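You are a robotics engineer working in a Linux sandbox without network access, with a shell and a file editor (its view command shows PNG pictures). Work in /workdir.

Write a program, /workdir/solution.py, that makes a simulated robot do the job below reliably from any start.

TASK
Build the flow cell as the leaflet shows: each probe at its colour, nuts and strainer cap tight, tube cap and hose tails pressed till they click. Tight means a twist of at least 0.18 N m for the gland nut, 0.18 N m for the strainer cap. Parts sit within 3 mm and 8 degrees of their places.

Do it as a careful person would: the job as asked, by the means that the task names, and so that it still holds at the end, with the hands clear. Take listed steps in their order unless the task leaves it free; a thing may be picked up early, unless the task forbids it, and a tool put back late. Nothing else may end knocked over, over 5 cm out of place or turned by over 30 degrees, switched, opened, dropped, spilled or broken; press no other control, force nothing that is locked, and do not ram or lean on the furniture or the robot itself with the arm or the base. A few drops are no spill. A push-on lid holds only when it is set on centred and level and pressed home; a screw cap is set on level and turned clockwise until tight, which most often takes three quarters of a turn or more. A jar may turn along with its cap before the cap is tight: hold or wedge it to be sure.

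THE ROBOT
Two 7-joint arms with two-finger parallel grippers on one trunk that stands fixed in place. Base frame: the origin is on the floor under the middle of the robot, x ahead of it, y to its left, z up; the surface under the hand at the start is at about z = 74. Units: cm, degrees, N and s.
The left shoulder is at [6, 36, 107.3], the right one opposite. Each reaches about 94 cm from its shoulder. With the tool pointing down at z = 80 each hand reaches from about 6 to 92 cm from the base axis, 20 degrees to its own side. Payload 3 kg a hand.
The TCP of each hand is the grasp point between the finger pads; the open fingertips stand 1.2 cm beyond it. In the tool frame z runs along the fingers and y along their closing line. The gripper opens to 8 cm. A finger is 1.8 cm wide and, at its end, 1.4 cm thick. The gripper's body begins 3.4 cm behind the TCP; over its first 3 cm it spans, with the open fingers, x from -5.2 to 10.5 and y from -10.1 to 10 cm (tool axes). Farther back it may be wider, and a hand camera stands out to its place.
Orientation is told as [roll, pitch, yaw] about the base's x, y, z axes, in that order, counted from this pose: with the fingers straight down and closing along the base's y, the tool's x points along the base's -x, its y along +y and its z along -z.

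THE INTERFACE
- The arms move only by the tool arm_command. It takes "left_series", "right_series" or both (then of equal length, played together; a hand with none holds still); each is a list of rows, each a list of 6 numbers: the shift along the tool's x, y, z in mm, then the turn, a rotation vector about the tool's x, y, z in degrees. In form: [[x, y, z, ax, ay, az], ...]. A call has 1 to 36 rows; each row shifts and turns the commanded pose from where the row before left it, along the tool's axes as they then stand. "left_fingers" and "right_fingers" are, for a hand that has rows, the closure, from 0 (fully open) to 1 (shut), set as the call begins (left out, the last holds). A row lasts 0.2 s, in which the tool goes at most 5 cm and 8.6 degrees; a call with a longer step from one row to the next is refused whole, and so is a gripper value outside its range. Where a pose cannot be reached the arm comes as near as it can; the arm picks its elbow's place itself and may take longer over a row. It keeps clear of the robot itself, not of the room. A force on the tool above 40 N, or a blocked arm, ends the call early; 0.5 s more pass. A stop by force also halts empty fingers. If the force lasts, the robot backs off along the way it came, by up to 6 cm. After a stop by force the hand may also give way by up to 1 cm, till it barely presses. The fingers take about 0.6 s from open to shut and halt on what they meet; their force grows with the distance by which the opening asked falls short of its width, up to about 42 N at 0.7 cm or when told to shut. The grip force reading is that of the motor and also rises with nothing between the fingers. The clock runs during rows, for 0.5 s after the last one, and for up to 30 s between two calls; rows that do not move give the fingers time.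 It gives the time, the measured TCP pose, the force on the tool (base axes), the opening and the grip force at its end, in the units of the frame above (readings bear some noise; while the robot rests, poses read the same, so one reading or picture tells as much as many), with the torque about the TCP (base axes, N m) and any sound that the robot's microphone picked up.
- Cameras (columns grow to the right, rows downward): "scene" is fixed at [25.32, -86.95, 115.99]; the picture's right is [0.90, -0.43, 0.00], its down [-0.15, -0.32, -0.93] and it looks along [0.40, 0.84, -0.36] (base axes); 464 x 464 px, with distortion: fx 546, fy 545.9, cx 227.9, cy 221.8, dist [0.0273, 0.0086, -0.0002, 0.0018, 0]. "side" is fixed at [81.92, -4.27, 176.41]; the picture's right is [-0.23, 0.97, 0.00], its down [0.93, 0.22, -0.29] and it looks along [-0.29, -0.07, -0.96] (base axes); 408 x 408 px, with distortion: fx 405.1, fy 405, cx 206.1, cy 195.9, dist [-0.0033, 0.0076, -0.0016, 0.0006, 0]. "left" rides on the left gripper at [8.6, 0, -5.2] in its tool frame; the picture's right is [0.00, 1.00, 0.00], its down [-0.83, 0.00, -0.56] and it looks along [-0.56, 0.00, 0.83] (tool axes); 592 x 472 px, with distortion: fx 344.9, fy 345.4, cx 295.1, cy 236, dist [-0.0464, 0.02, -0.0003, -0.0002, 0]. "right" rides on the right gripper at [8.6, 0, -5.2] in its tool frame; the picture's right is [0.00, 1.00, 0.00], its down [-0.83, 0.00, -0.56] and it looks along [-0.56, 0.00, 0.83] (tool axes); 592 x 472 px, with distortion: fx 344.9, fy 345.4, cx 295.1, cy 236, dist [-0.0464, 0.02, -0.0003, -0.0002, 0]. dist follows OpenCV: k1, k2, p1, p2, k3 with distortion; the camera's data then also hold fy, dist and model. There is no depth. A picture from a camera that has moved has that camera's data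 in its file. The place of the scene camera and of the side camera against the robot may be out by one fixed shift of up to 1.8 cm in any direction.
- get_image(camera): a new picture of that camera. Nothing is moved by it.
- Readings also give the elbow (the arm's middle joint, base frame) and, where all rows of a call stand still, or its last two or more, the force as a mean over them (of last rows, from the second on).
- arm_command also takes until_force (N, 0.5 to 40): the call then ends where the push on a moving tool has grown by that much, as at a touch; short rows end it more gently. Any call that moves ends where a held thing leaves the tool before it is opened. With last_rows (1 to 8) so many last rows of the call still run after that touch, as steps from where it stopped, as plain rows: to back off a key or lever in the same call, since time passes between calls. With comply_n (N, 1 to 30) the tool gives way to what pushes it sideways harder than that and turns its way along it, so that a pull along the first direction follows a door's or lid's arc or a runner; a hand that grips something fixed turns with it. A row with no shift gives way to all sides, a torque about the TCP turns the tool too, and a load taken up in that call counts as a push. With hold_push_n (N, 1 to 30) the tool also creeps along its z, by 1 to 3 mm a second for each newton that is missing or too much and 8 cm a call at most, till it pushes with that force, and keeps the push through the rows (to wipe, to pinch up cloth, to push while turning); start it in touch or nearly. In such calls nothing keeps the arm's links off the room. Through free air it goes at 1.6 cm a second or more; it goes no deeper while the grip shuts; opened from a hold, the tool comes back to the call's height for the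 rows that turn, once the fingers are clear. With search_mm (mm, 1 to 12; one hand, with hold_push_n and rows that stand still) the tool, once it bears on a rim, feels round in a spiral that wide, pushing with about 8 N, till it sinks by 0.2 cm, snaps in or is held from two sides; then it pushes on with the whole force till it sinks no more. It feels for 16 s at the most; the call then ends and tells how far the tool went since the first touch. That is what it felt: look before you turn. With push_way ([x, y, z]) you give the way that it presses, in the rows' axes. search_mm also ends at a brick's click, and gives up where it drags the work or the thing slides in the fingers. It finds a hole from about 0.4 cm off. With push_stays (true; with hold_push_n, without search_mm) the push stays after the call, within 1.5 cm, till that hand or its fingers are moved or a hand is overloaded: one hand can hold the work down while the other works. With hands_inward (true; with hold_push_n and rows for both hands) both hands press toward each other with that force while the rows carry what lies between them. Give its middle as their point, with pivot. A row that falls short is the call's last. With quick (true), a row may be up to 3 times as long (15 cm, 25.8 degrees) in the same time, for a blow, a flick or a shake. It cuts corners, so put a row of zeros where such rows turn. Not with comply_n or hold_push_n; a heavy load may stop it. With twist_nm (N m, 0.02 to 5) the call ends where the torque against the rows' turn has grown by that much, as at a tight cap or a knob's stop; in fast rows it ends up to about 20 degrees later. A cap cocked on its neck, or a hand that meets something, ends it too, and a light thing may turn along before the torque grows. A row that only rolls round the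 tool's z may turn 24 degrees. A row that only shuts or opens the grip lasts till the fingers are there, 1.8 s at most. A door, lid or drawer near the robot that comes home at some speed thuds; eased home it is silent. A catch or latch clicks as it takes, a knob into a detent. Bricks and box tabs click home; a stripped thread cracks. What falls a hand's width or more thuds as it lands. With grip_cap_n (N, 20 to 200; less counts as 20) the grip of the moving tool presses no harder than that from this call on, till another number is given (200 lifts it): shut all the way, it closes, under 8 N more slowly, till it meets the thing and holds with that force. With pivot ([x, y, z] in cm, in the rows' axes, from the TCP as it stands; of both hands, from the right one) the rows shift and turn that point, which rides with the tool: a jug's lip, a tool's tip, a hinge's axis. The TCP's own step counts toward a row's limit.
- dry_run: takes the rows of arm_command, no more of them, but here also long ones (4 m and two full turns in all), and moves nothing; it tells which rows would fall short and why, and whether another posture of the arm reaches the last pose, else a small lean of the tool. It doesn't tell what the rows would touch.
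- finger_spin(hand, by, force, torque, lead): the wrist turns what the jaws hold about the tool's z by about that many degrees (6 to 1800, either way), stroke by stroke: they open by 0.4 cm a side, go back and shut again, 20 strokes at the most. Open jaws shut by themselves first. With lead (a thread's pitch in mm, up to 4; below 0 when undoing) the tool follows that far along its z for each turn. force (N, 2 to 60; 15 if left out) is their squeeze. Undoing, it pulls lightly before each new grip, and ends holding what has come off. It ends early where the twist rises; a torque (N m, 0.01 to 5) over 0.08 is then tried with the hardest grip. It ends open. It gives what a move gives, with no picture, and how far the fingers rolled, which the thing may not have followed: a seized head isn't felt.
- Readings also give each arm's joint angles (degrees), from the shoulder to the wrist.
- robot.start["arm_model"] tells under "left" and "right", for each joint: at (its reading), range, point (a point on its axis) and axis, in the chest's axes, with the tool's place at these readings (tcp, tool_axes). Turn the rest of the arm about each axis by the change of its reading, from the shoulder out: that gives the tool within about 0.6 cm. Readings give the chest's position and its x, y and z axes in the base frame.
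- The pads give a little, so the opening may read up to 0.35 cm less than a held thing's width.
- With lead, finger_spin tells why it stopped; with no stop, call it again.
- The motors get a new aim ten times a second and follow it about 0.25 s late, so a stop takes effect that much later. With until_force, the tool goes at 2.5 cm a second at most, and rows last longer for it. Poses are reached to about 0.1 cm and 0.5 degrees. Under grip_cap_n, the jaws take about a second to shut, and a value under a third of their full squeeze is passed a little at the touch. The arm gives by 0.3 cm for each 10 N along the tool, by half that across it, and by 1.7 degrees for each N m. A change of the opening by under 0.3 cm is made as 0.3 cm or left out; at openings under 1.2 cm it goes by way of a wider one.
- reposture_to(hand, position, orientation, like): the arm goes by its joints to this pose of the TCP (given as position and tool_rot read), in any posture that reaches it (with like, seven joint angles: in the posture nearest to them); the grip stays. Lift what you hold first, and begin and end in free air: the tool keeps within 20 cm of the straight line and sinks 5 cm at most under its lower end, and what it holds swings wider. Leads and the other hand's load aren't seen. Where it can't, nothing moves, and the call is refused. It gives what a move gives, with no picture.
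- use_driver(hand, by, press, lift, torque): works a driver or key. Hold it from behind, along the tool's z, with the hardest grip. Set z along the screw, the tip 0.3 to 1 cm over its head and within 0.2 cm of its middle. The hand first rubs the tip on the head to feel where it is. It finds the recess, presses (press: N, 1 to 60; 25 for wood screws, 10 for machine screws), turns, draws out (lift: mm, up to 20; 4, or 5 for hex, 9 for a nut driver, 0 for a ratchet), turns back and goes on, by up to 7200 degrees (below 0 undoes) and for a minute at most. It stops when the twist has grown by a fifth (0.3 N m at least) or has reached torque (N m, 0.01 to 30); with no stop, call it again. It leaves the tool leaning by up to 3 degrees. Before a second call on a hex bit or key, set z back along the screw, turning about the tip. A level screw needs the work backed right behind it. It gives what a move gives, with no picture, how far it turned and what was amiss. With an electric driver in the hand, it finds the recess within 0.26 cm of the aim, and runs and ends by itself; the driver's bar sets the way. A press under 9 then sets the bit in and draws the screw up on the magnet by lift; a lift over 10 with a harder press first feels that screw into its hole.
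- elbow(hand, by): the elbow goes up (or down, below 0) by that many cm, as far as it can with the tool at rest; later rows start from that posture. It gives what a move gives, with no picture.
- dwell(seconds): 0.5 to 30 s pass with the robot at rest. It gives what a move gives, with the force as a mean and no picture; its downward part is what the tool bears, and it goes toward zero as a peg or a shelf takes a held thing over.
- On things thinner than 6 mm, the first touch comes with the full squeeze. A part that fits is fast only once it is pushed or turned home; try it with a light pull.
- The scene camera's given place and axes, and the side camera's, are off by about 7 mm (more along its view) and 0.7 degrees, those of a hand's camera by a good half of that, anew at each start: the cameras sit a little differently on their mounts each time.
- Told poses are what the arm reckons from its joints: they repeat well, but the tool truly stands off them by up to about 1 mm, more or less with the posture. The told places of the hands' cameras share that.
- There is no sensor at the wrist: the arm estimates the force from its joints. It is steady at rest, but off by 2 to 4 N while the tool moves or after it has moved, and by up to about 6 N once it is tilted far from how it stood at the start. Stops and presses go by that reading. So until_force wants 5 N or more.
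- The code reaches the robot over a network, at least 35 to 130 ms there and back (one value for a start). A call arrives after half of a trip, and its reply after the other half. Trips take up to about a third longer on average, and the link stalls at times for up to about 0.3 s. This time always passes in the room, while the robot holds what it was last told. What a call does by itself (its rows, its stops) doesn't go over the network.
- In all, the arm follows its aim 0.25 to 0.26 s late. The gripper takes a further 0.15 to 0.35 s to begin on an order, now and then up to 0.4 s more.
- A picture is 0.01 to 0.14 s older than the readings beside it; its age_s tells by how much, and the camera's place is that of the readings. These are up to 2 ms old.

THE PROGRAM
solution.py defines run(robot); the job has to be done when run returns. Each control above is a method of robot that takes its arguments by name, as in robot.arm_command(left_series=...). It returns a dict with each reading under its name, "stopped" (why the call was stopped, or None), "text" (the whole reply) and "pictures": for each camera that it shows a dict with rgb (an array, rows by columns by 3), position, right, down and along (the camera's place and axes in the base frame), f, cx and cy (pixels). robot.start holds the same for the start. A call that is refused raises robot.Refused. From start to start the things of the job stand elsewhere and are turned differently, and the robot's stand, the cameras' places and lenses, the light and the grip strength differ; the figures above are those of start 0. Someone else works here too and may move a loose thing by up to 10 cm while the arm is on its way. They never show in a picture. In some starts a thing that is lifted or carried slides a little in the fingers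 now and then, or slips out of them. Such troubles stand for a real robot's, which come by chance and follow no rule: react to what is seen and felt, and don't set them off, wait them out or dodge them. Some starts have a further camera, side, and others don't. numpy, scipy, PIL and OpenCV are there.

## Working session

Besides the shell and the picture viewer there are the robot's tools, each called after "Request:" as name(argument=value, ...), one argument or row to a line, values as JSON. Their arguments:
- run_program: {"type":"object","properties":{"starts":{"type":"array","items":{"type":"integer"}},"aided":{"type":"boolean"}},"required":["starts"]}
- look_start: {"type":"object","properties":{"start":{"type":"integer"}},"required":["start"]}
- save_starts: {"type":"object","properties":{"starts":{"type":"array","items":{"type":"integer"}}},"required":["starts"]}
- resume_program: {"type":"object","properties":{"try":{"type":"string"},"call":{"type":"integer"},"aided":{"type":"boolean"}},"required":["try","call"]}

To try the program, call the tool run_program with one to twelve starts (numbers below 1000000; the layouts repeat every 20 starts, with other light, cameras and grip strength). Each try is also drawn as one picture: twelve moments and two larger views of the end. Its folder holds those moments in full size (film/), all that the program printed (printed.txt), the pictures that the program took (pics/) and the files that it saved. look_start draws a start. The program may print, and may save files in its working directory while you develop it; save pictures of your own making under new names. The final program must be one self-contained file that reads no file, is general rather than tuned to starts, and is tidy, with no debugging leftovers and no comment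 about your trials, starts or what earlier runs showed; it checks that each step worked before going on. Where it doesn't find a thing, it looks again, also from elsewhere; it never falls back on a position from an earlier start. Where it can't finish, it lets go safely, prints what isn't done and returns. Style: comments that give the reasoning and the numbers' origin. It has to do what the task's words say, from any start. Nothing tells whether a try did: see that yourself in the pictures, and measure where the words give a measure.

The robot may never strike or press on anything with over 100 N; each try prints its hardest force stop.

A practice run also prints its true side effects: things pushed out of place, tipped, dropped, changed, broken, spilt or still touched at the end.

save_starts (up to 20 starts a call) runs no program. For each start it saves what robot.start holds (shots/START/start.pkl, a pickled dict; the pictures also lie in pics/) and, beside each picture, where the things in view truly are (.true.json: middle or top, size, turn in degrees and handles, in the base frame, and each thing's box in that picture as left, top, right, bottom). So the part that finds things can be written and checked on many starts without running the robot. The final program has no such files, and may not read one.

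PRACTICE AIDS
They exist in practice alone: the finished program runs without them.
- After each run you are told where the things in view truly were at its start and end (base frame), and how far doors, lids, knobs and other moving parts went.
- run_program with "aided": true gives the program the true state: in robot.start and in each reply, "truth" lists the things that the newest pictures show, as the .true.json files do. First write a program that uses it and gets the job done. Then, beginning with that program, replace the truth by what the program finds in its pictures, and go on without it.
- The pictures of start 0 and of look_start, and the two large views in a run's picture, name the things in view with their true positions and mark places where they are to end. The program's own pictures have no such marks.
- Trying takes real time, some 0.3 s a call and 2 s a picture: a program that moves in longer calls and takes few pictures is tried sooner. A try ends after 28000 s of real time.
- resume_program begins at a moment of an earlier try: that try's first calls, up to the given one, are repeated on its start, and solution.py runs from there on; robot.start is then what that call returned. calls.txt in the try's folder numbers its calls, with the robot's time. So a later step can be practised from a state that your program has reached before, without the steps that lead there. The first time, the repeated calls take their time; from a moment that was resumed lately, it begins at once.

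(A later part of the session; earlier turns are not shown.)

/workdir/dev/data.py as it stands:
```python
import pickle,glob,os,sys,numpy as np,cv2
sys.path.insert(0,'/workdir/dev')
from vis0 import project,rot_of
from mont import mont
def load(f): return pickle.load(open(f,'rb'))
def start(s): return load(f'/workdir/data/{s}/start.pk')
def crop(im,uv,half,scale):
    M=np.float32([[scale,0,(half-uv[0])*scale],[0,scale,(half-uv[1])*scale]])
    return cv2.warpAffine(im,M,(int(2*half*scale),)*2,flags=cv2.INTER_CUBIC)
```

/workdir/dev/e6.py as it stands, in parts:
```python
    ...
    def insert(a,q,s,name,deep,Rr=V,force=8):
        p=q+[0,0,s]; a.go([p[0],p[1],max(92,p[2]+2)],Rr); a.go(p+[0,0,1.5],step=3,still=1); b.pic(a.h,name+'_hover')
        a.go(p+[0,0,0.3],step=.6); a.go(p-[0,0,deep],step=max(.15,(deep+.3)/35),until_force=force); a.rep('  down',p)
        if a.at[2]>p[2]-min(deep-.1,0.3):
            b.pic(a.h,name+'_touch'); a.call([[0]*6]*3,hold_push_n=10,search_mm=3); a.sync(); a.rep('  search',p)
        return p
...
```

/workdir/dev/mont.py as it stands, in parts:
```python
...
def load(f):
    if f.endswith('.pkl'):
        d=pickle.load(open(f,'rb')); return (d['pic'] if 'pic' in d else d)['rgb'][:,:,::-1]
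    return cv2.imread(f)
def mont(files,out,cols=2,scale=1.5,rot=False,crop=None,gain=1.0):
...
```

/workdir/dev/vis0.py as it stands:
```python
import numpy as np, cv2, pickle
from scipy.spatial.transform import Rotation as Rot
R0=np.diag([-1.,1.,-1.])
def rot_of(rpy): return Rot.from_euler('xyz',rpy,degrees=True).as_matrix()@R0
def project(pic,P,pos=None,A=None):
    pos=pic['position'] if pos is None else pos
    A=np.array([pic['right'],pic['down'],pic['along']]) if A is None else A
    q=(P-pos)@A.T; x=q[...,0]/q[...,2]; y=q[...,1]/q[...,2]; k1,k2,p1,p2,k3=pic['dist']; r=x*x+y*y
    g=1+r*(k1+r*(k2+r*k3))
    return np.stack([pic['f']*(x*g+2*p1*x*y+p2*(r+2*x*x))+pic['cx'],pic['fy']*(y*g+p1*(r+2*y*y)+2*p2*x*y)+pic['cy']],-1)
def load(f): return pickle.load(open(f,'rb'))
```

View /workdir/start0/pics/000_scene.png

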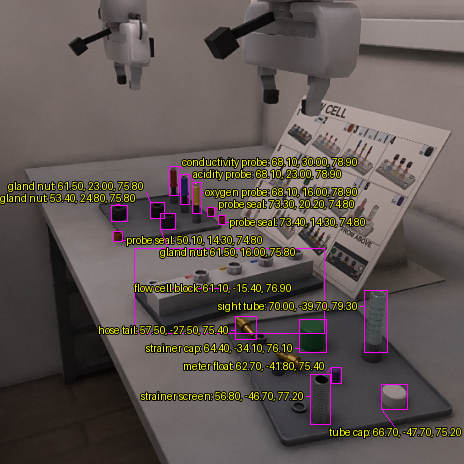

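```bash
cd /workdir && ls data/20 && python3 dev/mont.py data/20/left_s0.pkl data/20/left_s1.pkl data/20/left_s2.pkl data/20/right_s0.pkl data/20/right_s1.pkl data/20/right_s2.pkl -r -s 1 -c 3 && python3 -c "
import pickle
s=pickle.load(open('data/20/start.pk','rb'))
print(s.keys())
for t in s['truth']: print(t)
print(s['arm_model'])
"
```

```text
calls.txt
film
film.png
left_c0.pkl
left_c1.pkl
left_c2.pkl
left_c3.pkl
left_p1.pkl
left_p10.pkl
left_p11.pkl
left_p12.pkl
left_p2.pkl
left_p3.pkl
left_p4.pkl
left_p5.pkl
left_p6.pkl
left_s0.pkl
left_s1.pkl
left_s2.pkl
left_s3.pkl
pics
printed.txt
right_c0.pkl
right_c1.pkl
right_c2.pkl
right_c3.pkl
right_p13.pkl
right_p14.pkl
right_p15.pkl
right_p7.pkl
right_p8.pkl
right_p9.pkl
right_s0.pkl
right_s1.pkl
right_s2.pkl
right_s3.pkl
solution.py
start.pk
dict_keys(['stopped', 'text', 'time_s', 'left_position', 'left_tool_rot', 'left_ft_force', 'left_ft_torque', 'left_finger_gap', 'left_finger_force', 'left_joint angles', 'left_elbow', 'right_position', 'right_tool_rot', 'right_ft_force', 'right_ft_torque', 'right_finger_gap', 'right_finger_force', 'right_joint angles', 'right_elbow', 'chest position', 'chest axes', 'truth', 'pictures', 'arm_model'])
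{'name': 'flow cell block', 'centre': [61.1, -15.4, 76.9], 'size': [29.0, 12.0, 5.8], 'yaw': -176.0, 'tilt': 0, 'foot_top_z': [74.0, 79.8]}
{'name': 'probe seal', 'centre': [73.4, 14.3, 74.8], 'size': [1.7, 1.7, 1.6], 'yaw': -16.0, 'tilt': 0, 'foot_top_z': [74.0, 75.6]}
{'name': 'acidity probe', 'centre': [68.1, 23.0, 78.9], 'size': [2.0, 2.0, 8.9], 'yaw': -90.0, 'tilt': 0, 'foot_top_z': [74.5, 83.4]}
{'name': 'probe seal', 'centre': [73.3, 20.2, 74.8], 'size': [1.7, 1.7, 1.6], 'yaw': -6.0, 'tilt': 0, 'foot_top_z': [74.0, 75.6]}
{'name': 'oxygen probe', 'centre': [68.1, 16.0, 78.9], 'size': [2.0, 2.0, 8.9], 'yaw': -90.0, 'tilt': 0, 'foot_top_z': [74.5, 83.4]}
{'name': 'probe seal', 'centre': [50.1, 14.3, 74.8], 'size': [1.7, 1.7, 1.6], 'yaw': -169.0, 'tilt': 0, 'foot_top_z': [74.0, 75.6]}
{'name': 'conductivity probe', 'centre': [68.1, 30.0, 78.9], 'size': [2.0, 2.0, 8.9], 'yaw': -90.0, 'tilt': 0, 'foot_top_z': [74.5, 83.4]}
{'name': 'strainer screen', 'centre': [56.8, -46.7, 77.2], 'size': [1.8, 1.8, 5.4], 'yaw': -89.0, 'tilt': 0, 'foot_top_z': [74.5, 79.9]}
{'name': 'sight tube', 'centre': [70.0, -39.7, 79.3], 'size': [2.0, 2.0, 9.6], 'yaw': -100.0, 'tilt': 0, 'foot_top_z': [74.5, 84.1]}
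{'name': 'meter float', 'centre': [62.7, -41.8, 75.4], 'size': [1.1, 1.1, 1.8], 'yaw': 70.0, 'tilt': 0, 'foot_top_z': [74.5, 76.3]}
{'name': 'gland nut', 'centre': [53.4, 24.8, 75.8], 'size': [3.2, 3.2, 2.6], 'yaw': -176.0, 'tilt': 0, 'foot_top_z': [74.5, 77.1]}
{'name': 'gland nut', 'centre': [61.5, 23.0, 75.8], 'size': [3.2, 3.2, 2.6], 'yaw': -90.0, 'tilt': 0, 'foot_top_z': [74.5, 77.1]}
{'name': 'gland nut', 'centre': [61.5, 16.0, 75.8], 'size': [3.2, 3.2, 2.6], 'yaw': -90.0, 'tilt': 0, 'foot_top_z': [74.5, 77.1]}
{'name': 'strainer cap', 'centre': [64.4, -34.1, 76.1], 'size': [3.4, 3.4, 3.2], 'yaw': -100.0, 'tilt': 0, 'foot_top_z': [74.5, 77.7]}
{'name': 'tube cap', 'centre': [66.7, -47.7, 75.2], 'size': [2.7, 2.7, 1.5], 'yaw': 179.0, 'tilt': 0, 'foot_top_z': [74.5, 76.0]}
{'name': 'hose tail', 'centre': [57.5, -27.5, 75.4], 'size': [1.8, 1.8, 4.4], 'yaw': -160.0, 'tilt': 96, 'foot_top_z': [74.0, 76.8]}
{'left': {'at': [13.83, -8.09, 4.9, 133.23, 0.86, 54.97, 18.22], 'range': [[-164.0, 164.0], [-99.0, 99.0], [-164.0, 164.0], [6.0, 174.0], [-164.0, 164.0], [-33.0, 179.0], [-209.0, 119.0]], 'point': [[6.0, 36.0, 0.0], [6.0, 36.0, 0.0], [1.68, 37.06, 31.29], [9.42, 34.43, 32.44], [43.72, 23.03, 17.07], [43.72, 23.03, 17.07], [52.05, 20.29, 6.35]], 'axis': [[0.0, 0.0, -1.0], [0.239, 0.971, 0.0], [0.1366, -0.0336, -0.9901], [0.3202, 0.9473, 0.012], [-0.7766, 0.2552, 0.576], [0.312, 0.9501, -0.0003], [0.0024, -0.0005, 1.0]], 'slides': [False, False, False, False, False, False, False], 'tcp': [52.03, 20.3, -3.65], 'tool_axes': [[-1.0, -0.0008, 0.0024], [-0.0008, 1.0, 0.0005], [-0.0024, 0.0005, -1.0]]}, 'right': {'at': [5.49, 1.81, 0.49, 121.2, 0.05, 56.97, 6.07], 'range': [[-164.0, 164.0], [-99.0, 99.0], [-164.0, 164.0], [6.0, 174.0], [-164.0, 164.0], [-33.0, 179.0], [-209.0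, 119.0]], 'point': [[6.0, -36.0, 0.0], [6.0, -36.0, 0.0], [6.99, -35.9, 31.58], [15.19, -35.05, 31.32], [51.69, -31.22, 17.32], [51.69, -31.22, 17.32], [60.45, -30.3, 6.63]], 'axis': [[0.0, 0.0, 1.0], [-0.0956, 0.9954, 0.0], [0.0314, 0.003, 0.9995], [-0.1041, 0.9946, 0.0003], [0.834, 0.0874, -0.5447], [-0.1036, 0.9946, 0.001], [0.0003, 0.001, -1.0]], 'slides': [False, False, False, False, False, False, False], 'tcp': [60.45, -30.29, -3.37], 'tool_axes': [[-1.0, 0.0021, -0.0003], [0.0021, 1.0, 0.001], [0.0003, 0.001, -1.0]]}}
```

View /workdir/v/m.png

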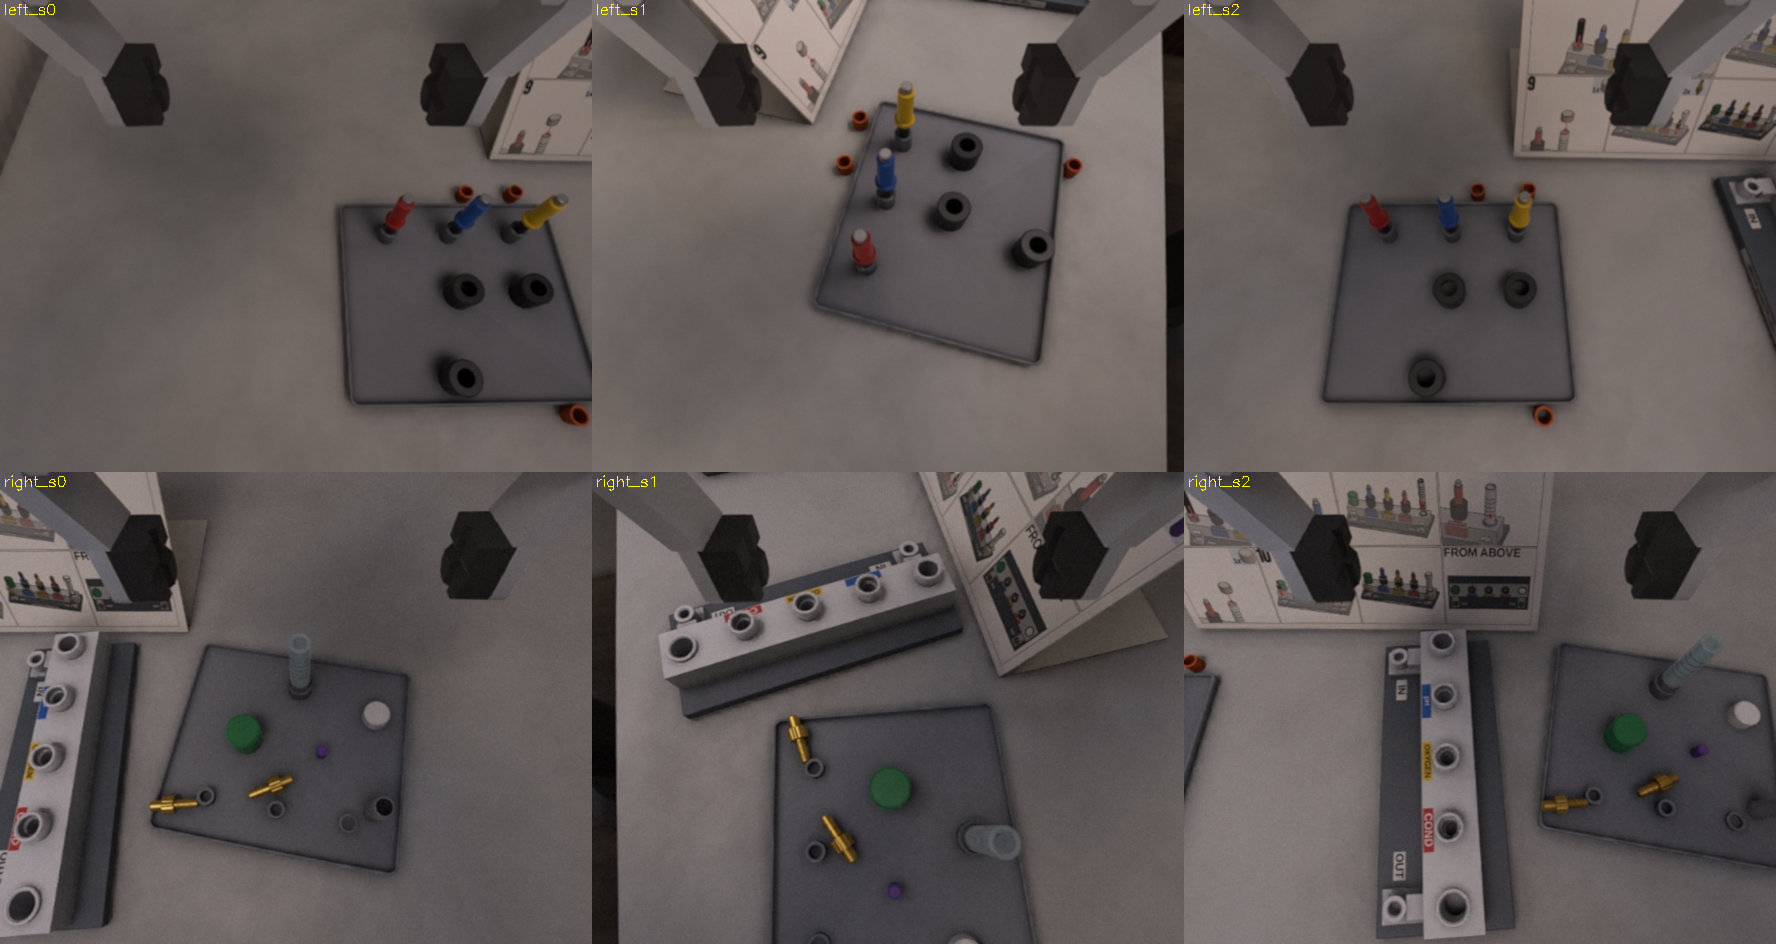

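```bash
cd /workdir && cat > dev/t1.py <<'EOF'
import sys; sys.path.insert(0,'dev')
from data import *
ims=[]
for f in sorted(glob.glob('runs/007_start4[89]/*_p*.pkl')):
    d=load(f); im=d['pic']['rgb'][:,:,::-1]; ims.append(im[130:370,176:416][::-1,::-1])
for s in (22,27):
    T=start(s)['truth']; seen=set()
    for i,t in enumerate(T):
        f=glob.glob(f'data/{s}/*_p{i}.pkl')
        if f and t['name'] not in seen:
            seen.add(t['name']); d=load(f[0]); uv=project(d['pic'],np.array(t['centre'])); ims.append(crop(d['pic']['rgb'][:,:,::-1],uv,120,1)[::-1,::-1])
print(len(ims))
mont(ims,'v/m.png',8,1,gain=1.2)
EOF
python3 dev/t1.py
```

```text
41
```

View /workdir/v/m.png

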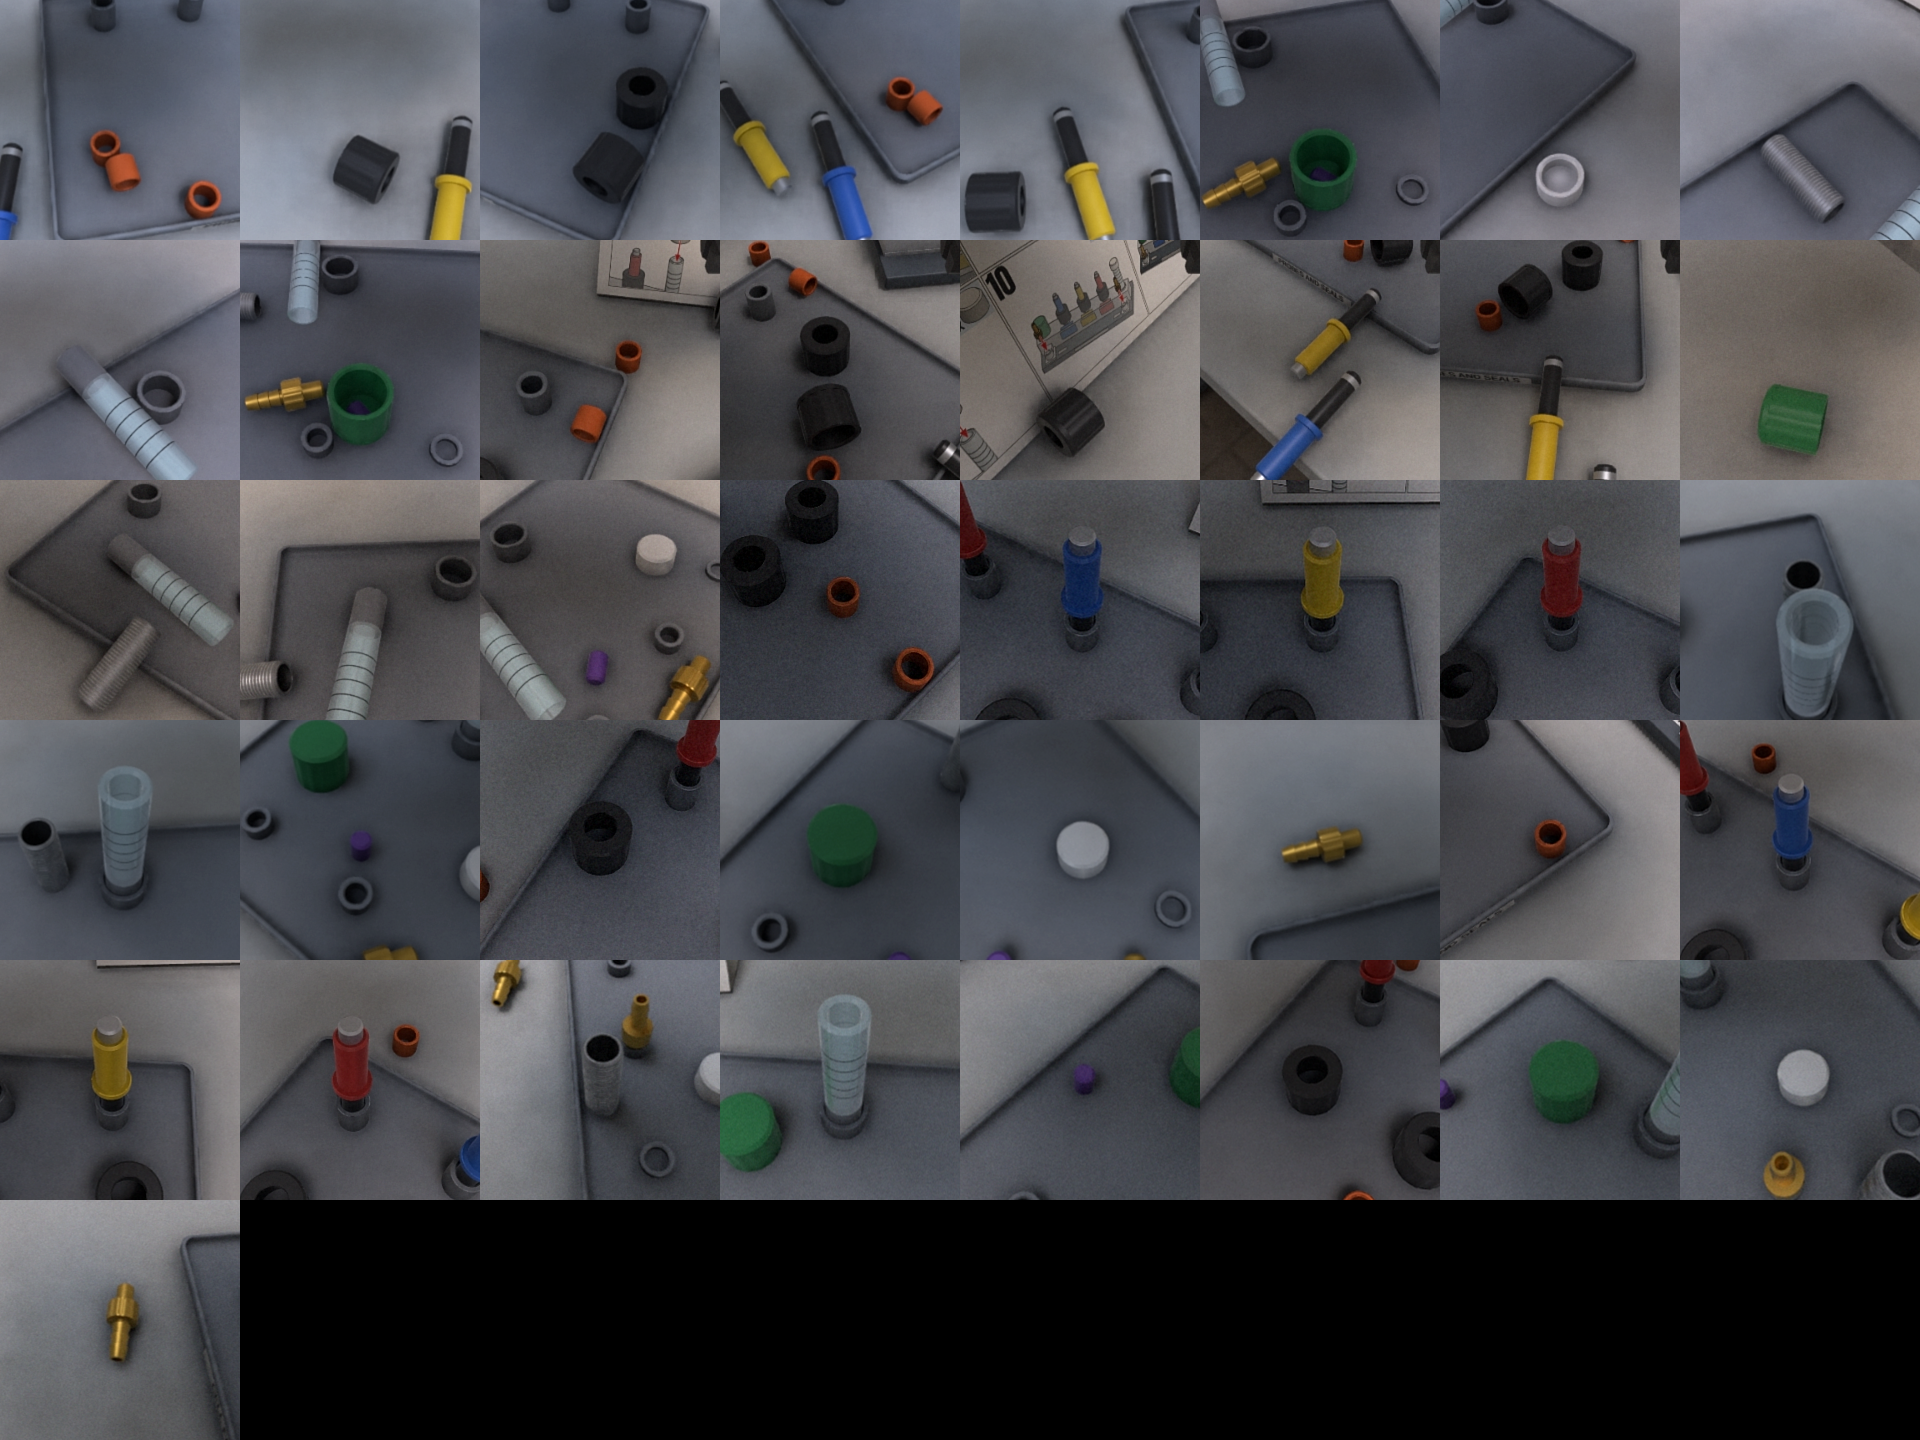

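```bash
cd /workdir && python3 dev/mont.py data/27/left_c0.pkl data/27/left_c1.pkl data/27/left_c2.pkl data/27/left_c3.pkl -s 1.4 -c 2 -g 1.5 && python3 - <<'EOF'
import sys; sys.path.insert(0,'dev')
from data import *
d=load('data/27/left_c1.pkl'); print({k:(v if k!='rgb' else v.shape) for k,v in d['pic'].items()}); print(d['last']['text'])
import collections
for s in range(20,40):
    st=start(s); T=st['truth']; b=T[0]
    print(s,b['centre'],b['yaw'],b['foot_top_z'],st['chest position'],np.round(st['chest axes'][0],3),st['left_position'],st['right_position'],[(t['name'][:9],t['tilt']) for t in T if t['tilt']>4])
EOF
```

```text
{'position': array([ 60.02,  14.47, 100.79]), 'right': array([ 1.    , -0.001 , -0.0029]), 'down': array([ 3.000e-04, -9.108e-01,  4.130e-01]), 'along': array([-0.003 , -0.413 , -0.9108]), 'f': 344.9, 'cx': 295.1, 'cy': 236.0, 'fy': 345.4, 'dist': array([-0.0464,  0.02  , -0.0003, -0.0002,  0.    ]), 'model': 'radial', 'age_s': 0.117, 'rgb': (472, 592, 3)}
time_s: 16.7
left_position: [59.95, 6.87, 94.19]
left_tool_rot: [-0.2, 9.9, -90.2]
left_ft_force: [-0.3, -0.3, 1.1]
left_ft_torque: [-0.1, -0.08, 0.04]
left_finger_gap: 4.0
left_finger_force: 0.0
left_joint angles: [11.6, 23.4, 20.6, 107.0, -19.5, 57.8, -47.7]
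left_elbow: [24.7, 29.2, 133.2]
right_position: [52.03, -49.9, 100.05]
right_tool_rot: [0.0, 0.0, 0.1]
right_ft_force: [-0.3, 0.2, -1.2]
right_ft_torque: [-0.44, -0.34, -0.24]
right_finger_gap: 8.0
right_finger_force: 0.0
right_joint angles: [-3.6, -6.3, -13.1, 136.9, -1.9, 49.3, -15.4]
right_elbow: [10.39, -38.2, 139.6]
left joints allow a turn about the tool's z of: [180.0, -170.0]
chest position: [-0.01, 0.02, 107.29]
chest axes: [[1.0, 0.0, 0.0], [0.0, 1.0, 0.0], [0.0, 0.0, 1.0]]
20 [61.1, -15.4, 76.9] -176.0 [74.0, 79.8] [0.0, -0.0, 107.3] [1. 0. 0.] [52.02, 20.32, 103.64] [60.47, -30.28, 103.92] [('hose tail', 96)]
21 [65.9, 3.2, 76.9] 79.0 [74.0, 79.8] [0.0, -0.02, 107.3] [1. 0. 0.] [46.25, 29.78, 106.04] [56.94, -20.35, 103.32] [('probe sea', 90), ('hose tail', 86)]
22 [57.7, -5.5, 76.9] 171.0 [74.0, 79.8] [0.0, 0.0, 107.3] [1. 0. 0.] [48.94, 26.2, 103.48] [64.55, -25.96, 100.25] [('hose tail', 90)]
23 [70.0, -6.0, 76.9] -89.0 [74.0, 79.8] [0.01, 0.01, 107.29] [1. 0. 0.] [60.46, 30.26, 100.53] [53.02, -16.59, 104.65] [('hose tail', 86)]
24 [66.2, -6.0, 76.9] -89.0 [74.0, 79.8] [-0.01, 0.01, 107.29] [1. 0. 0.] [64.71, 22.69, 106.41] [61.18, -33.24, 106.91] [('probe sea', 90), ('hose tail', 90)]
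25 [57.0, -4.6, 76.9] 32.0 [74.0, 79.8] [0.01, 0.0, 107.29] [1. 0. 0.] [54.89, 25.61, 103.38] [46.84, -24.1, 99.44] [('hose tail', 96)]
26 [70.4, 3.0, 76.9] -90.0 [74.0, 79.8] [-0.01, 0.02, 107.29] [1. 0. 0.] [49.41, 31.56, 101.6] [59.0, -17.14, 99.03] []
27 [59.9, 6.8, 76.9] 170.0 [74.0, 79.8] [-0.01, 0.02, 107.29] [1. 0. 0.] [56.8, 36.76, 106.01] [63.4, -14.26, 109.45] [('hose tail', 90)]
28 [59.5, -4.6, 76.9] -143.0 [74.0, 79.8] [-0.01, 0.0, 107.29] [1. 0. 0.] [53.36, 22.2, 100.11] [59.24, -21.62, 107.74] [('hose tail', 85)]
29 [58.0, 7.6, 76.9] 50.0 [74.0, 79.8] [0.01, 0.01, 107.3] [1. 0. 0.] [58.68, 35.89, 101.96] [61.91, -16.82, 101.71] [('hose tail', 90)]
30 [59.0, 8.5, 76.9] 25.0 [74.0, 79.8] [-0.0, 0.01, 107.32] [1. 0. 0.] [52.05, 42.07, 100.61] [48.29, -4.69, 99.99] []
31 [53.8, -6.8, 76.9] -108.0 [74.0, 79.8] [-0.0, 0.0, 107.31] [1. 0. 0.] [60.49, 23.69, 99.69] [54.64, -23.79, 102.4] [('hose tail', 90)]
32 [67.7, -6.7, 76.9] -93.0 [74.0, 79.8] [-0.02, 0.0, 107.29] [1. 0. 0.] [51.32, 24.48, 100.55] [59.68, -26.76, 109.05] [('hose tail', 90)]
33 [70.0, 13.8, 76.9] -83.0 [74.0, 79.8] [-0.0, -0.01, 107.3] [1. 0. 0.] [54.9, 42.67, 104.86] [40.95, -3.23, 105.59] [('hose tail', 72)]
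34 [61.1, -5.9, 76.9] -133.0 [74.0, 79.8] [-0.02, -0.0, 107.31] [1. 0. 0.] [64.41, 23.5, 107.58] [58.79, -19.14, 102.19] [('hose tail', 90)]
35 [65.6, -1.4, 76.9] -24.0 [74.0, 79.8] [-0.01, 0.0, 107.31] [1. 0. 0.] [52.61, 21.51, 102.53] [56.91, -21.2, 101.91] []
36 [59.8, 3.7, 76.9] -173.0 [74.0, 79.8] [0.01, 0.01, 107.3] [1. 0. 0.] [53.33, 30.15, 104.19] [63.27, -20.12, 101.66] [('hose tail', 90)]
37 [58.4, -0.5, 76.9] 3.0 [74.0, 79.8] [0.02, -0.0, 107.32] [1. 0. 0.] [57.38, 22.31, 104.0] [53.31, -16.35, 99.24] [('hose tail', 90)]
38 [69.5, -7.9, 76.9] -90.0 [74.0, 79.8] [0.01, -0.0, 107.3] [1. 0. 0.] [54.37, 29.13, 105.71] [62.99, -18.9, 109.92] [('hose tail', 84)]
39 [65.3, 3.3, 76.9] -105.0 [74.0, 79.8] [0.01, 0.02, 107.33] [1. 0. 0.] [56.6, 26.91, 106.15] [51.08, -10.56, 100.97] [('probe sea', 90), ('hose tail', 90)]
```

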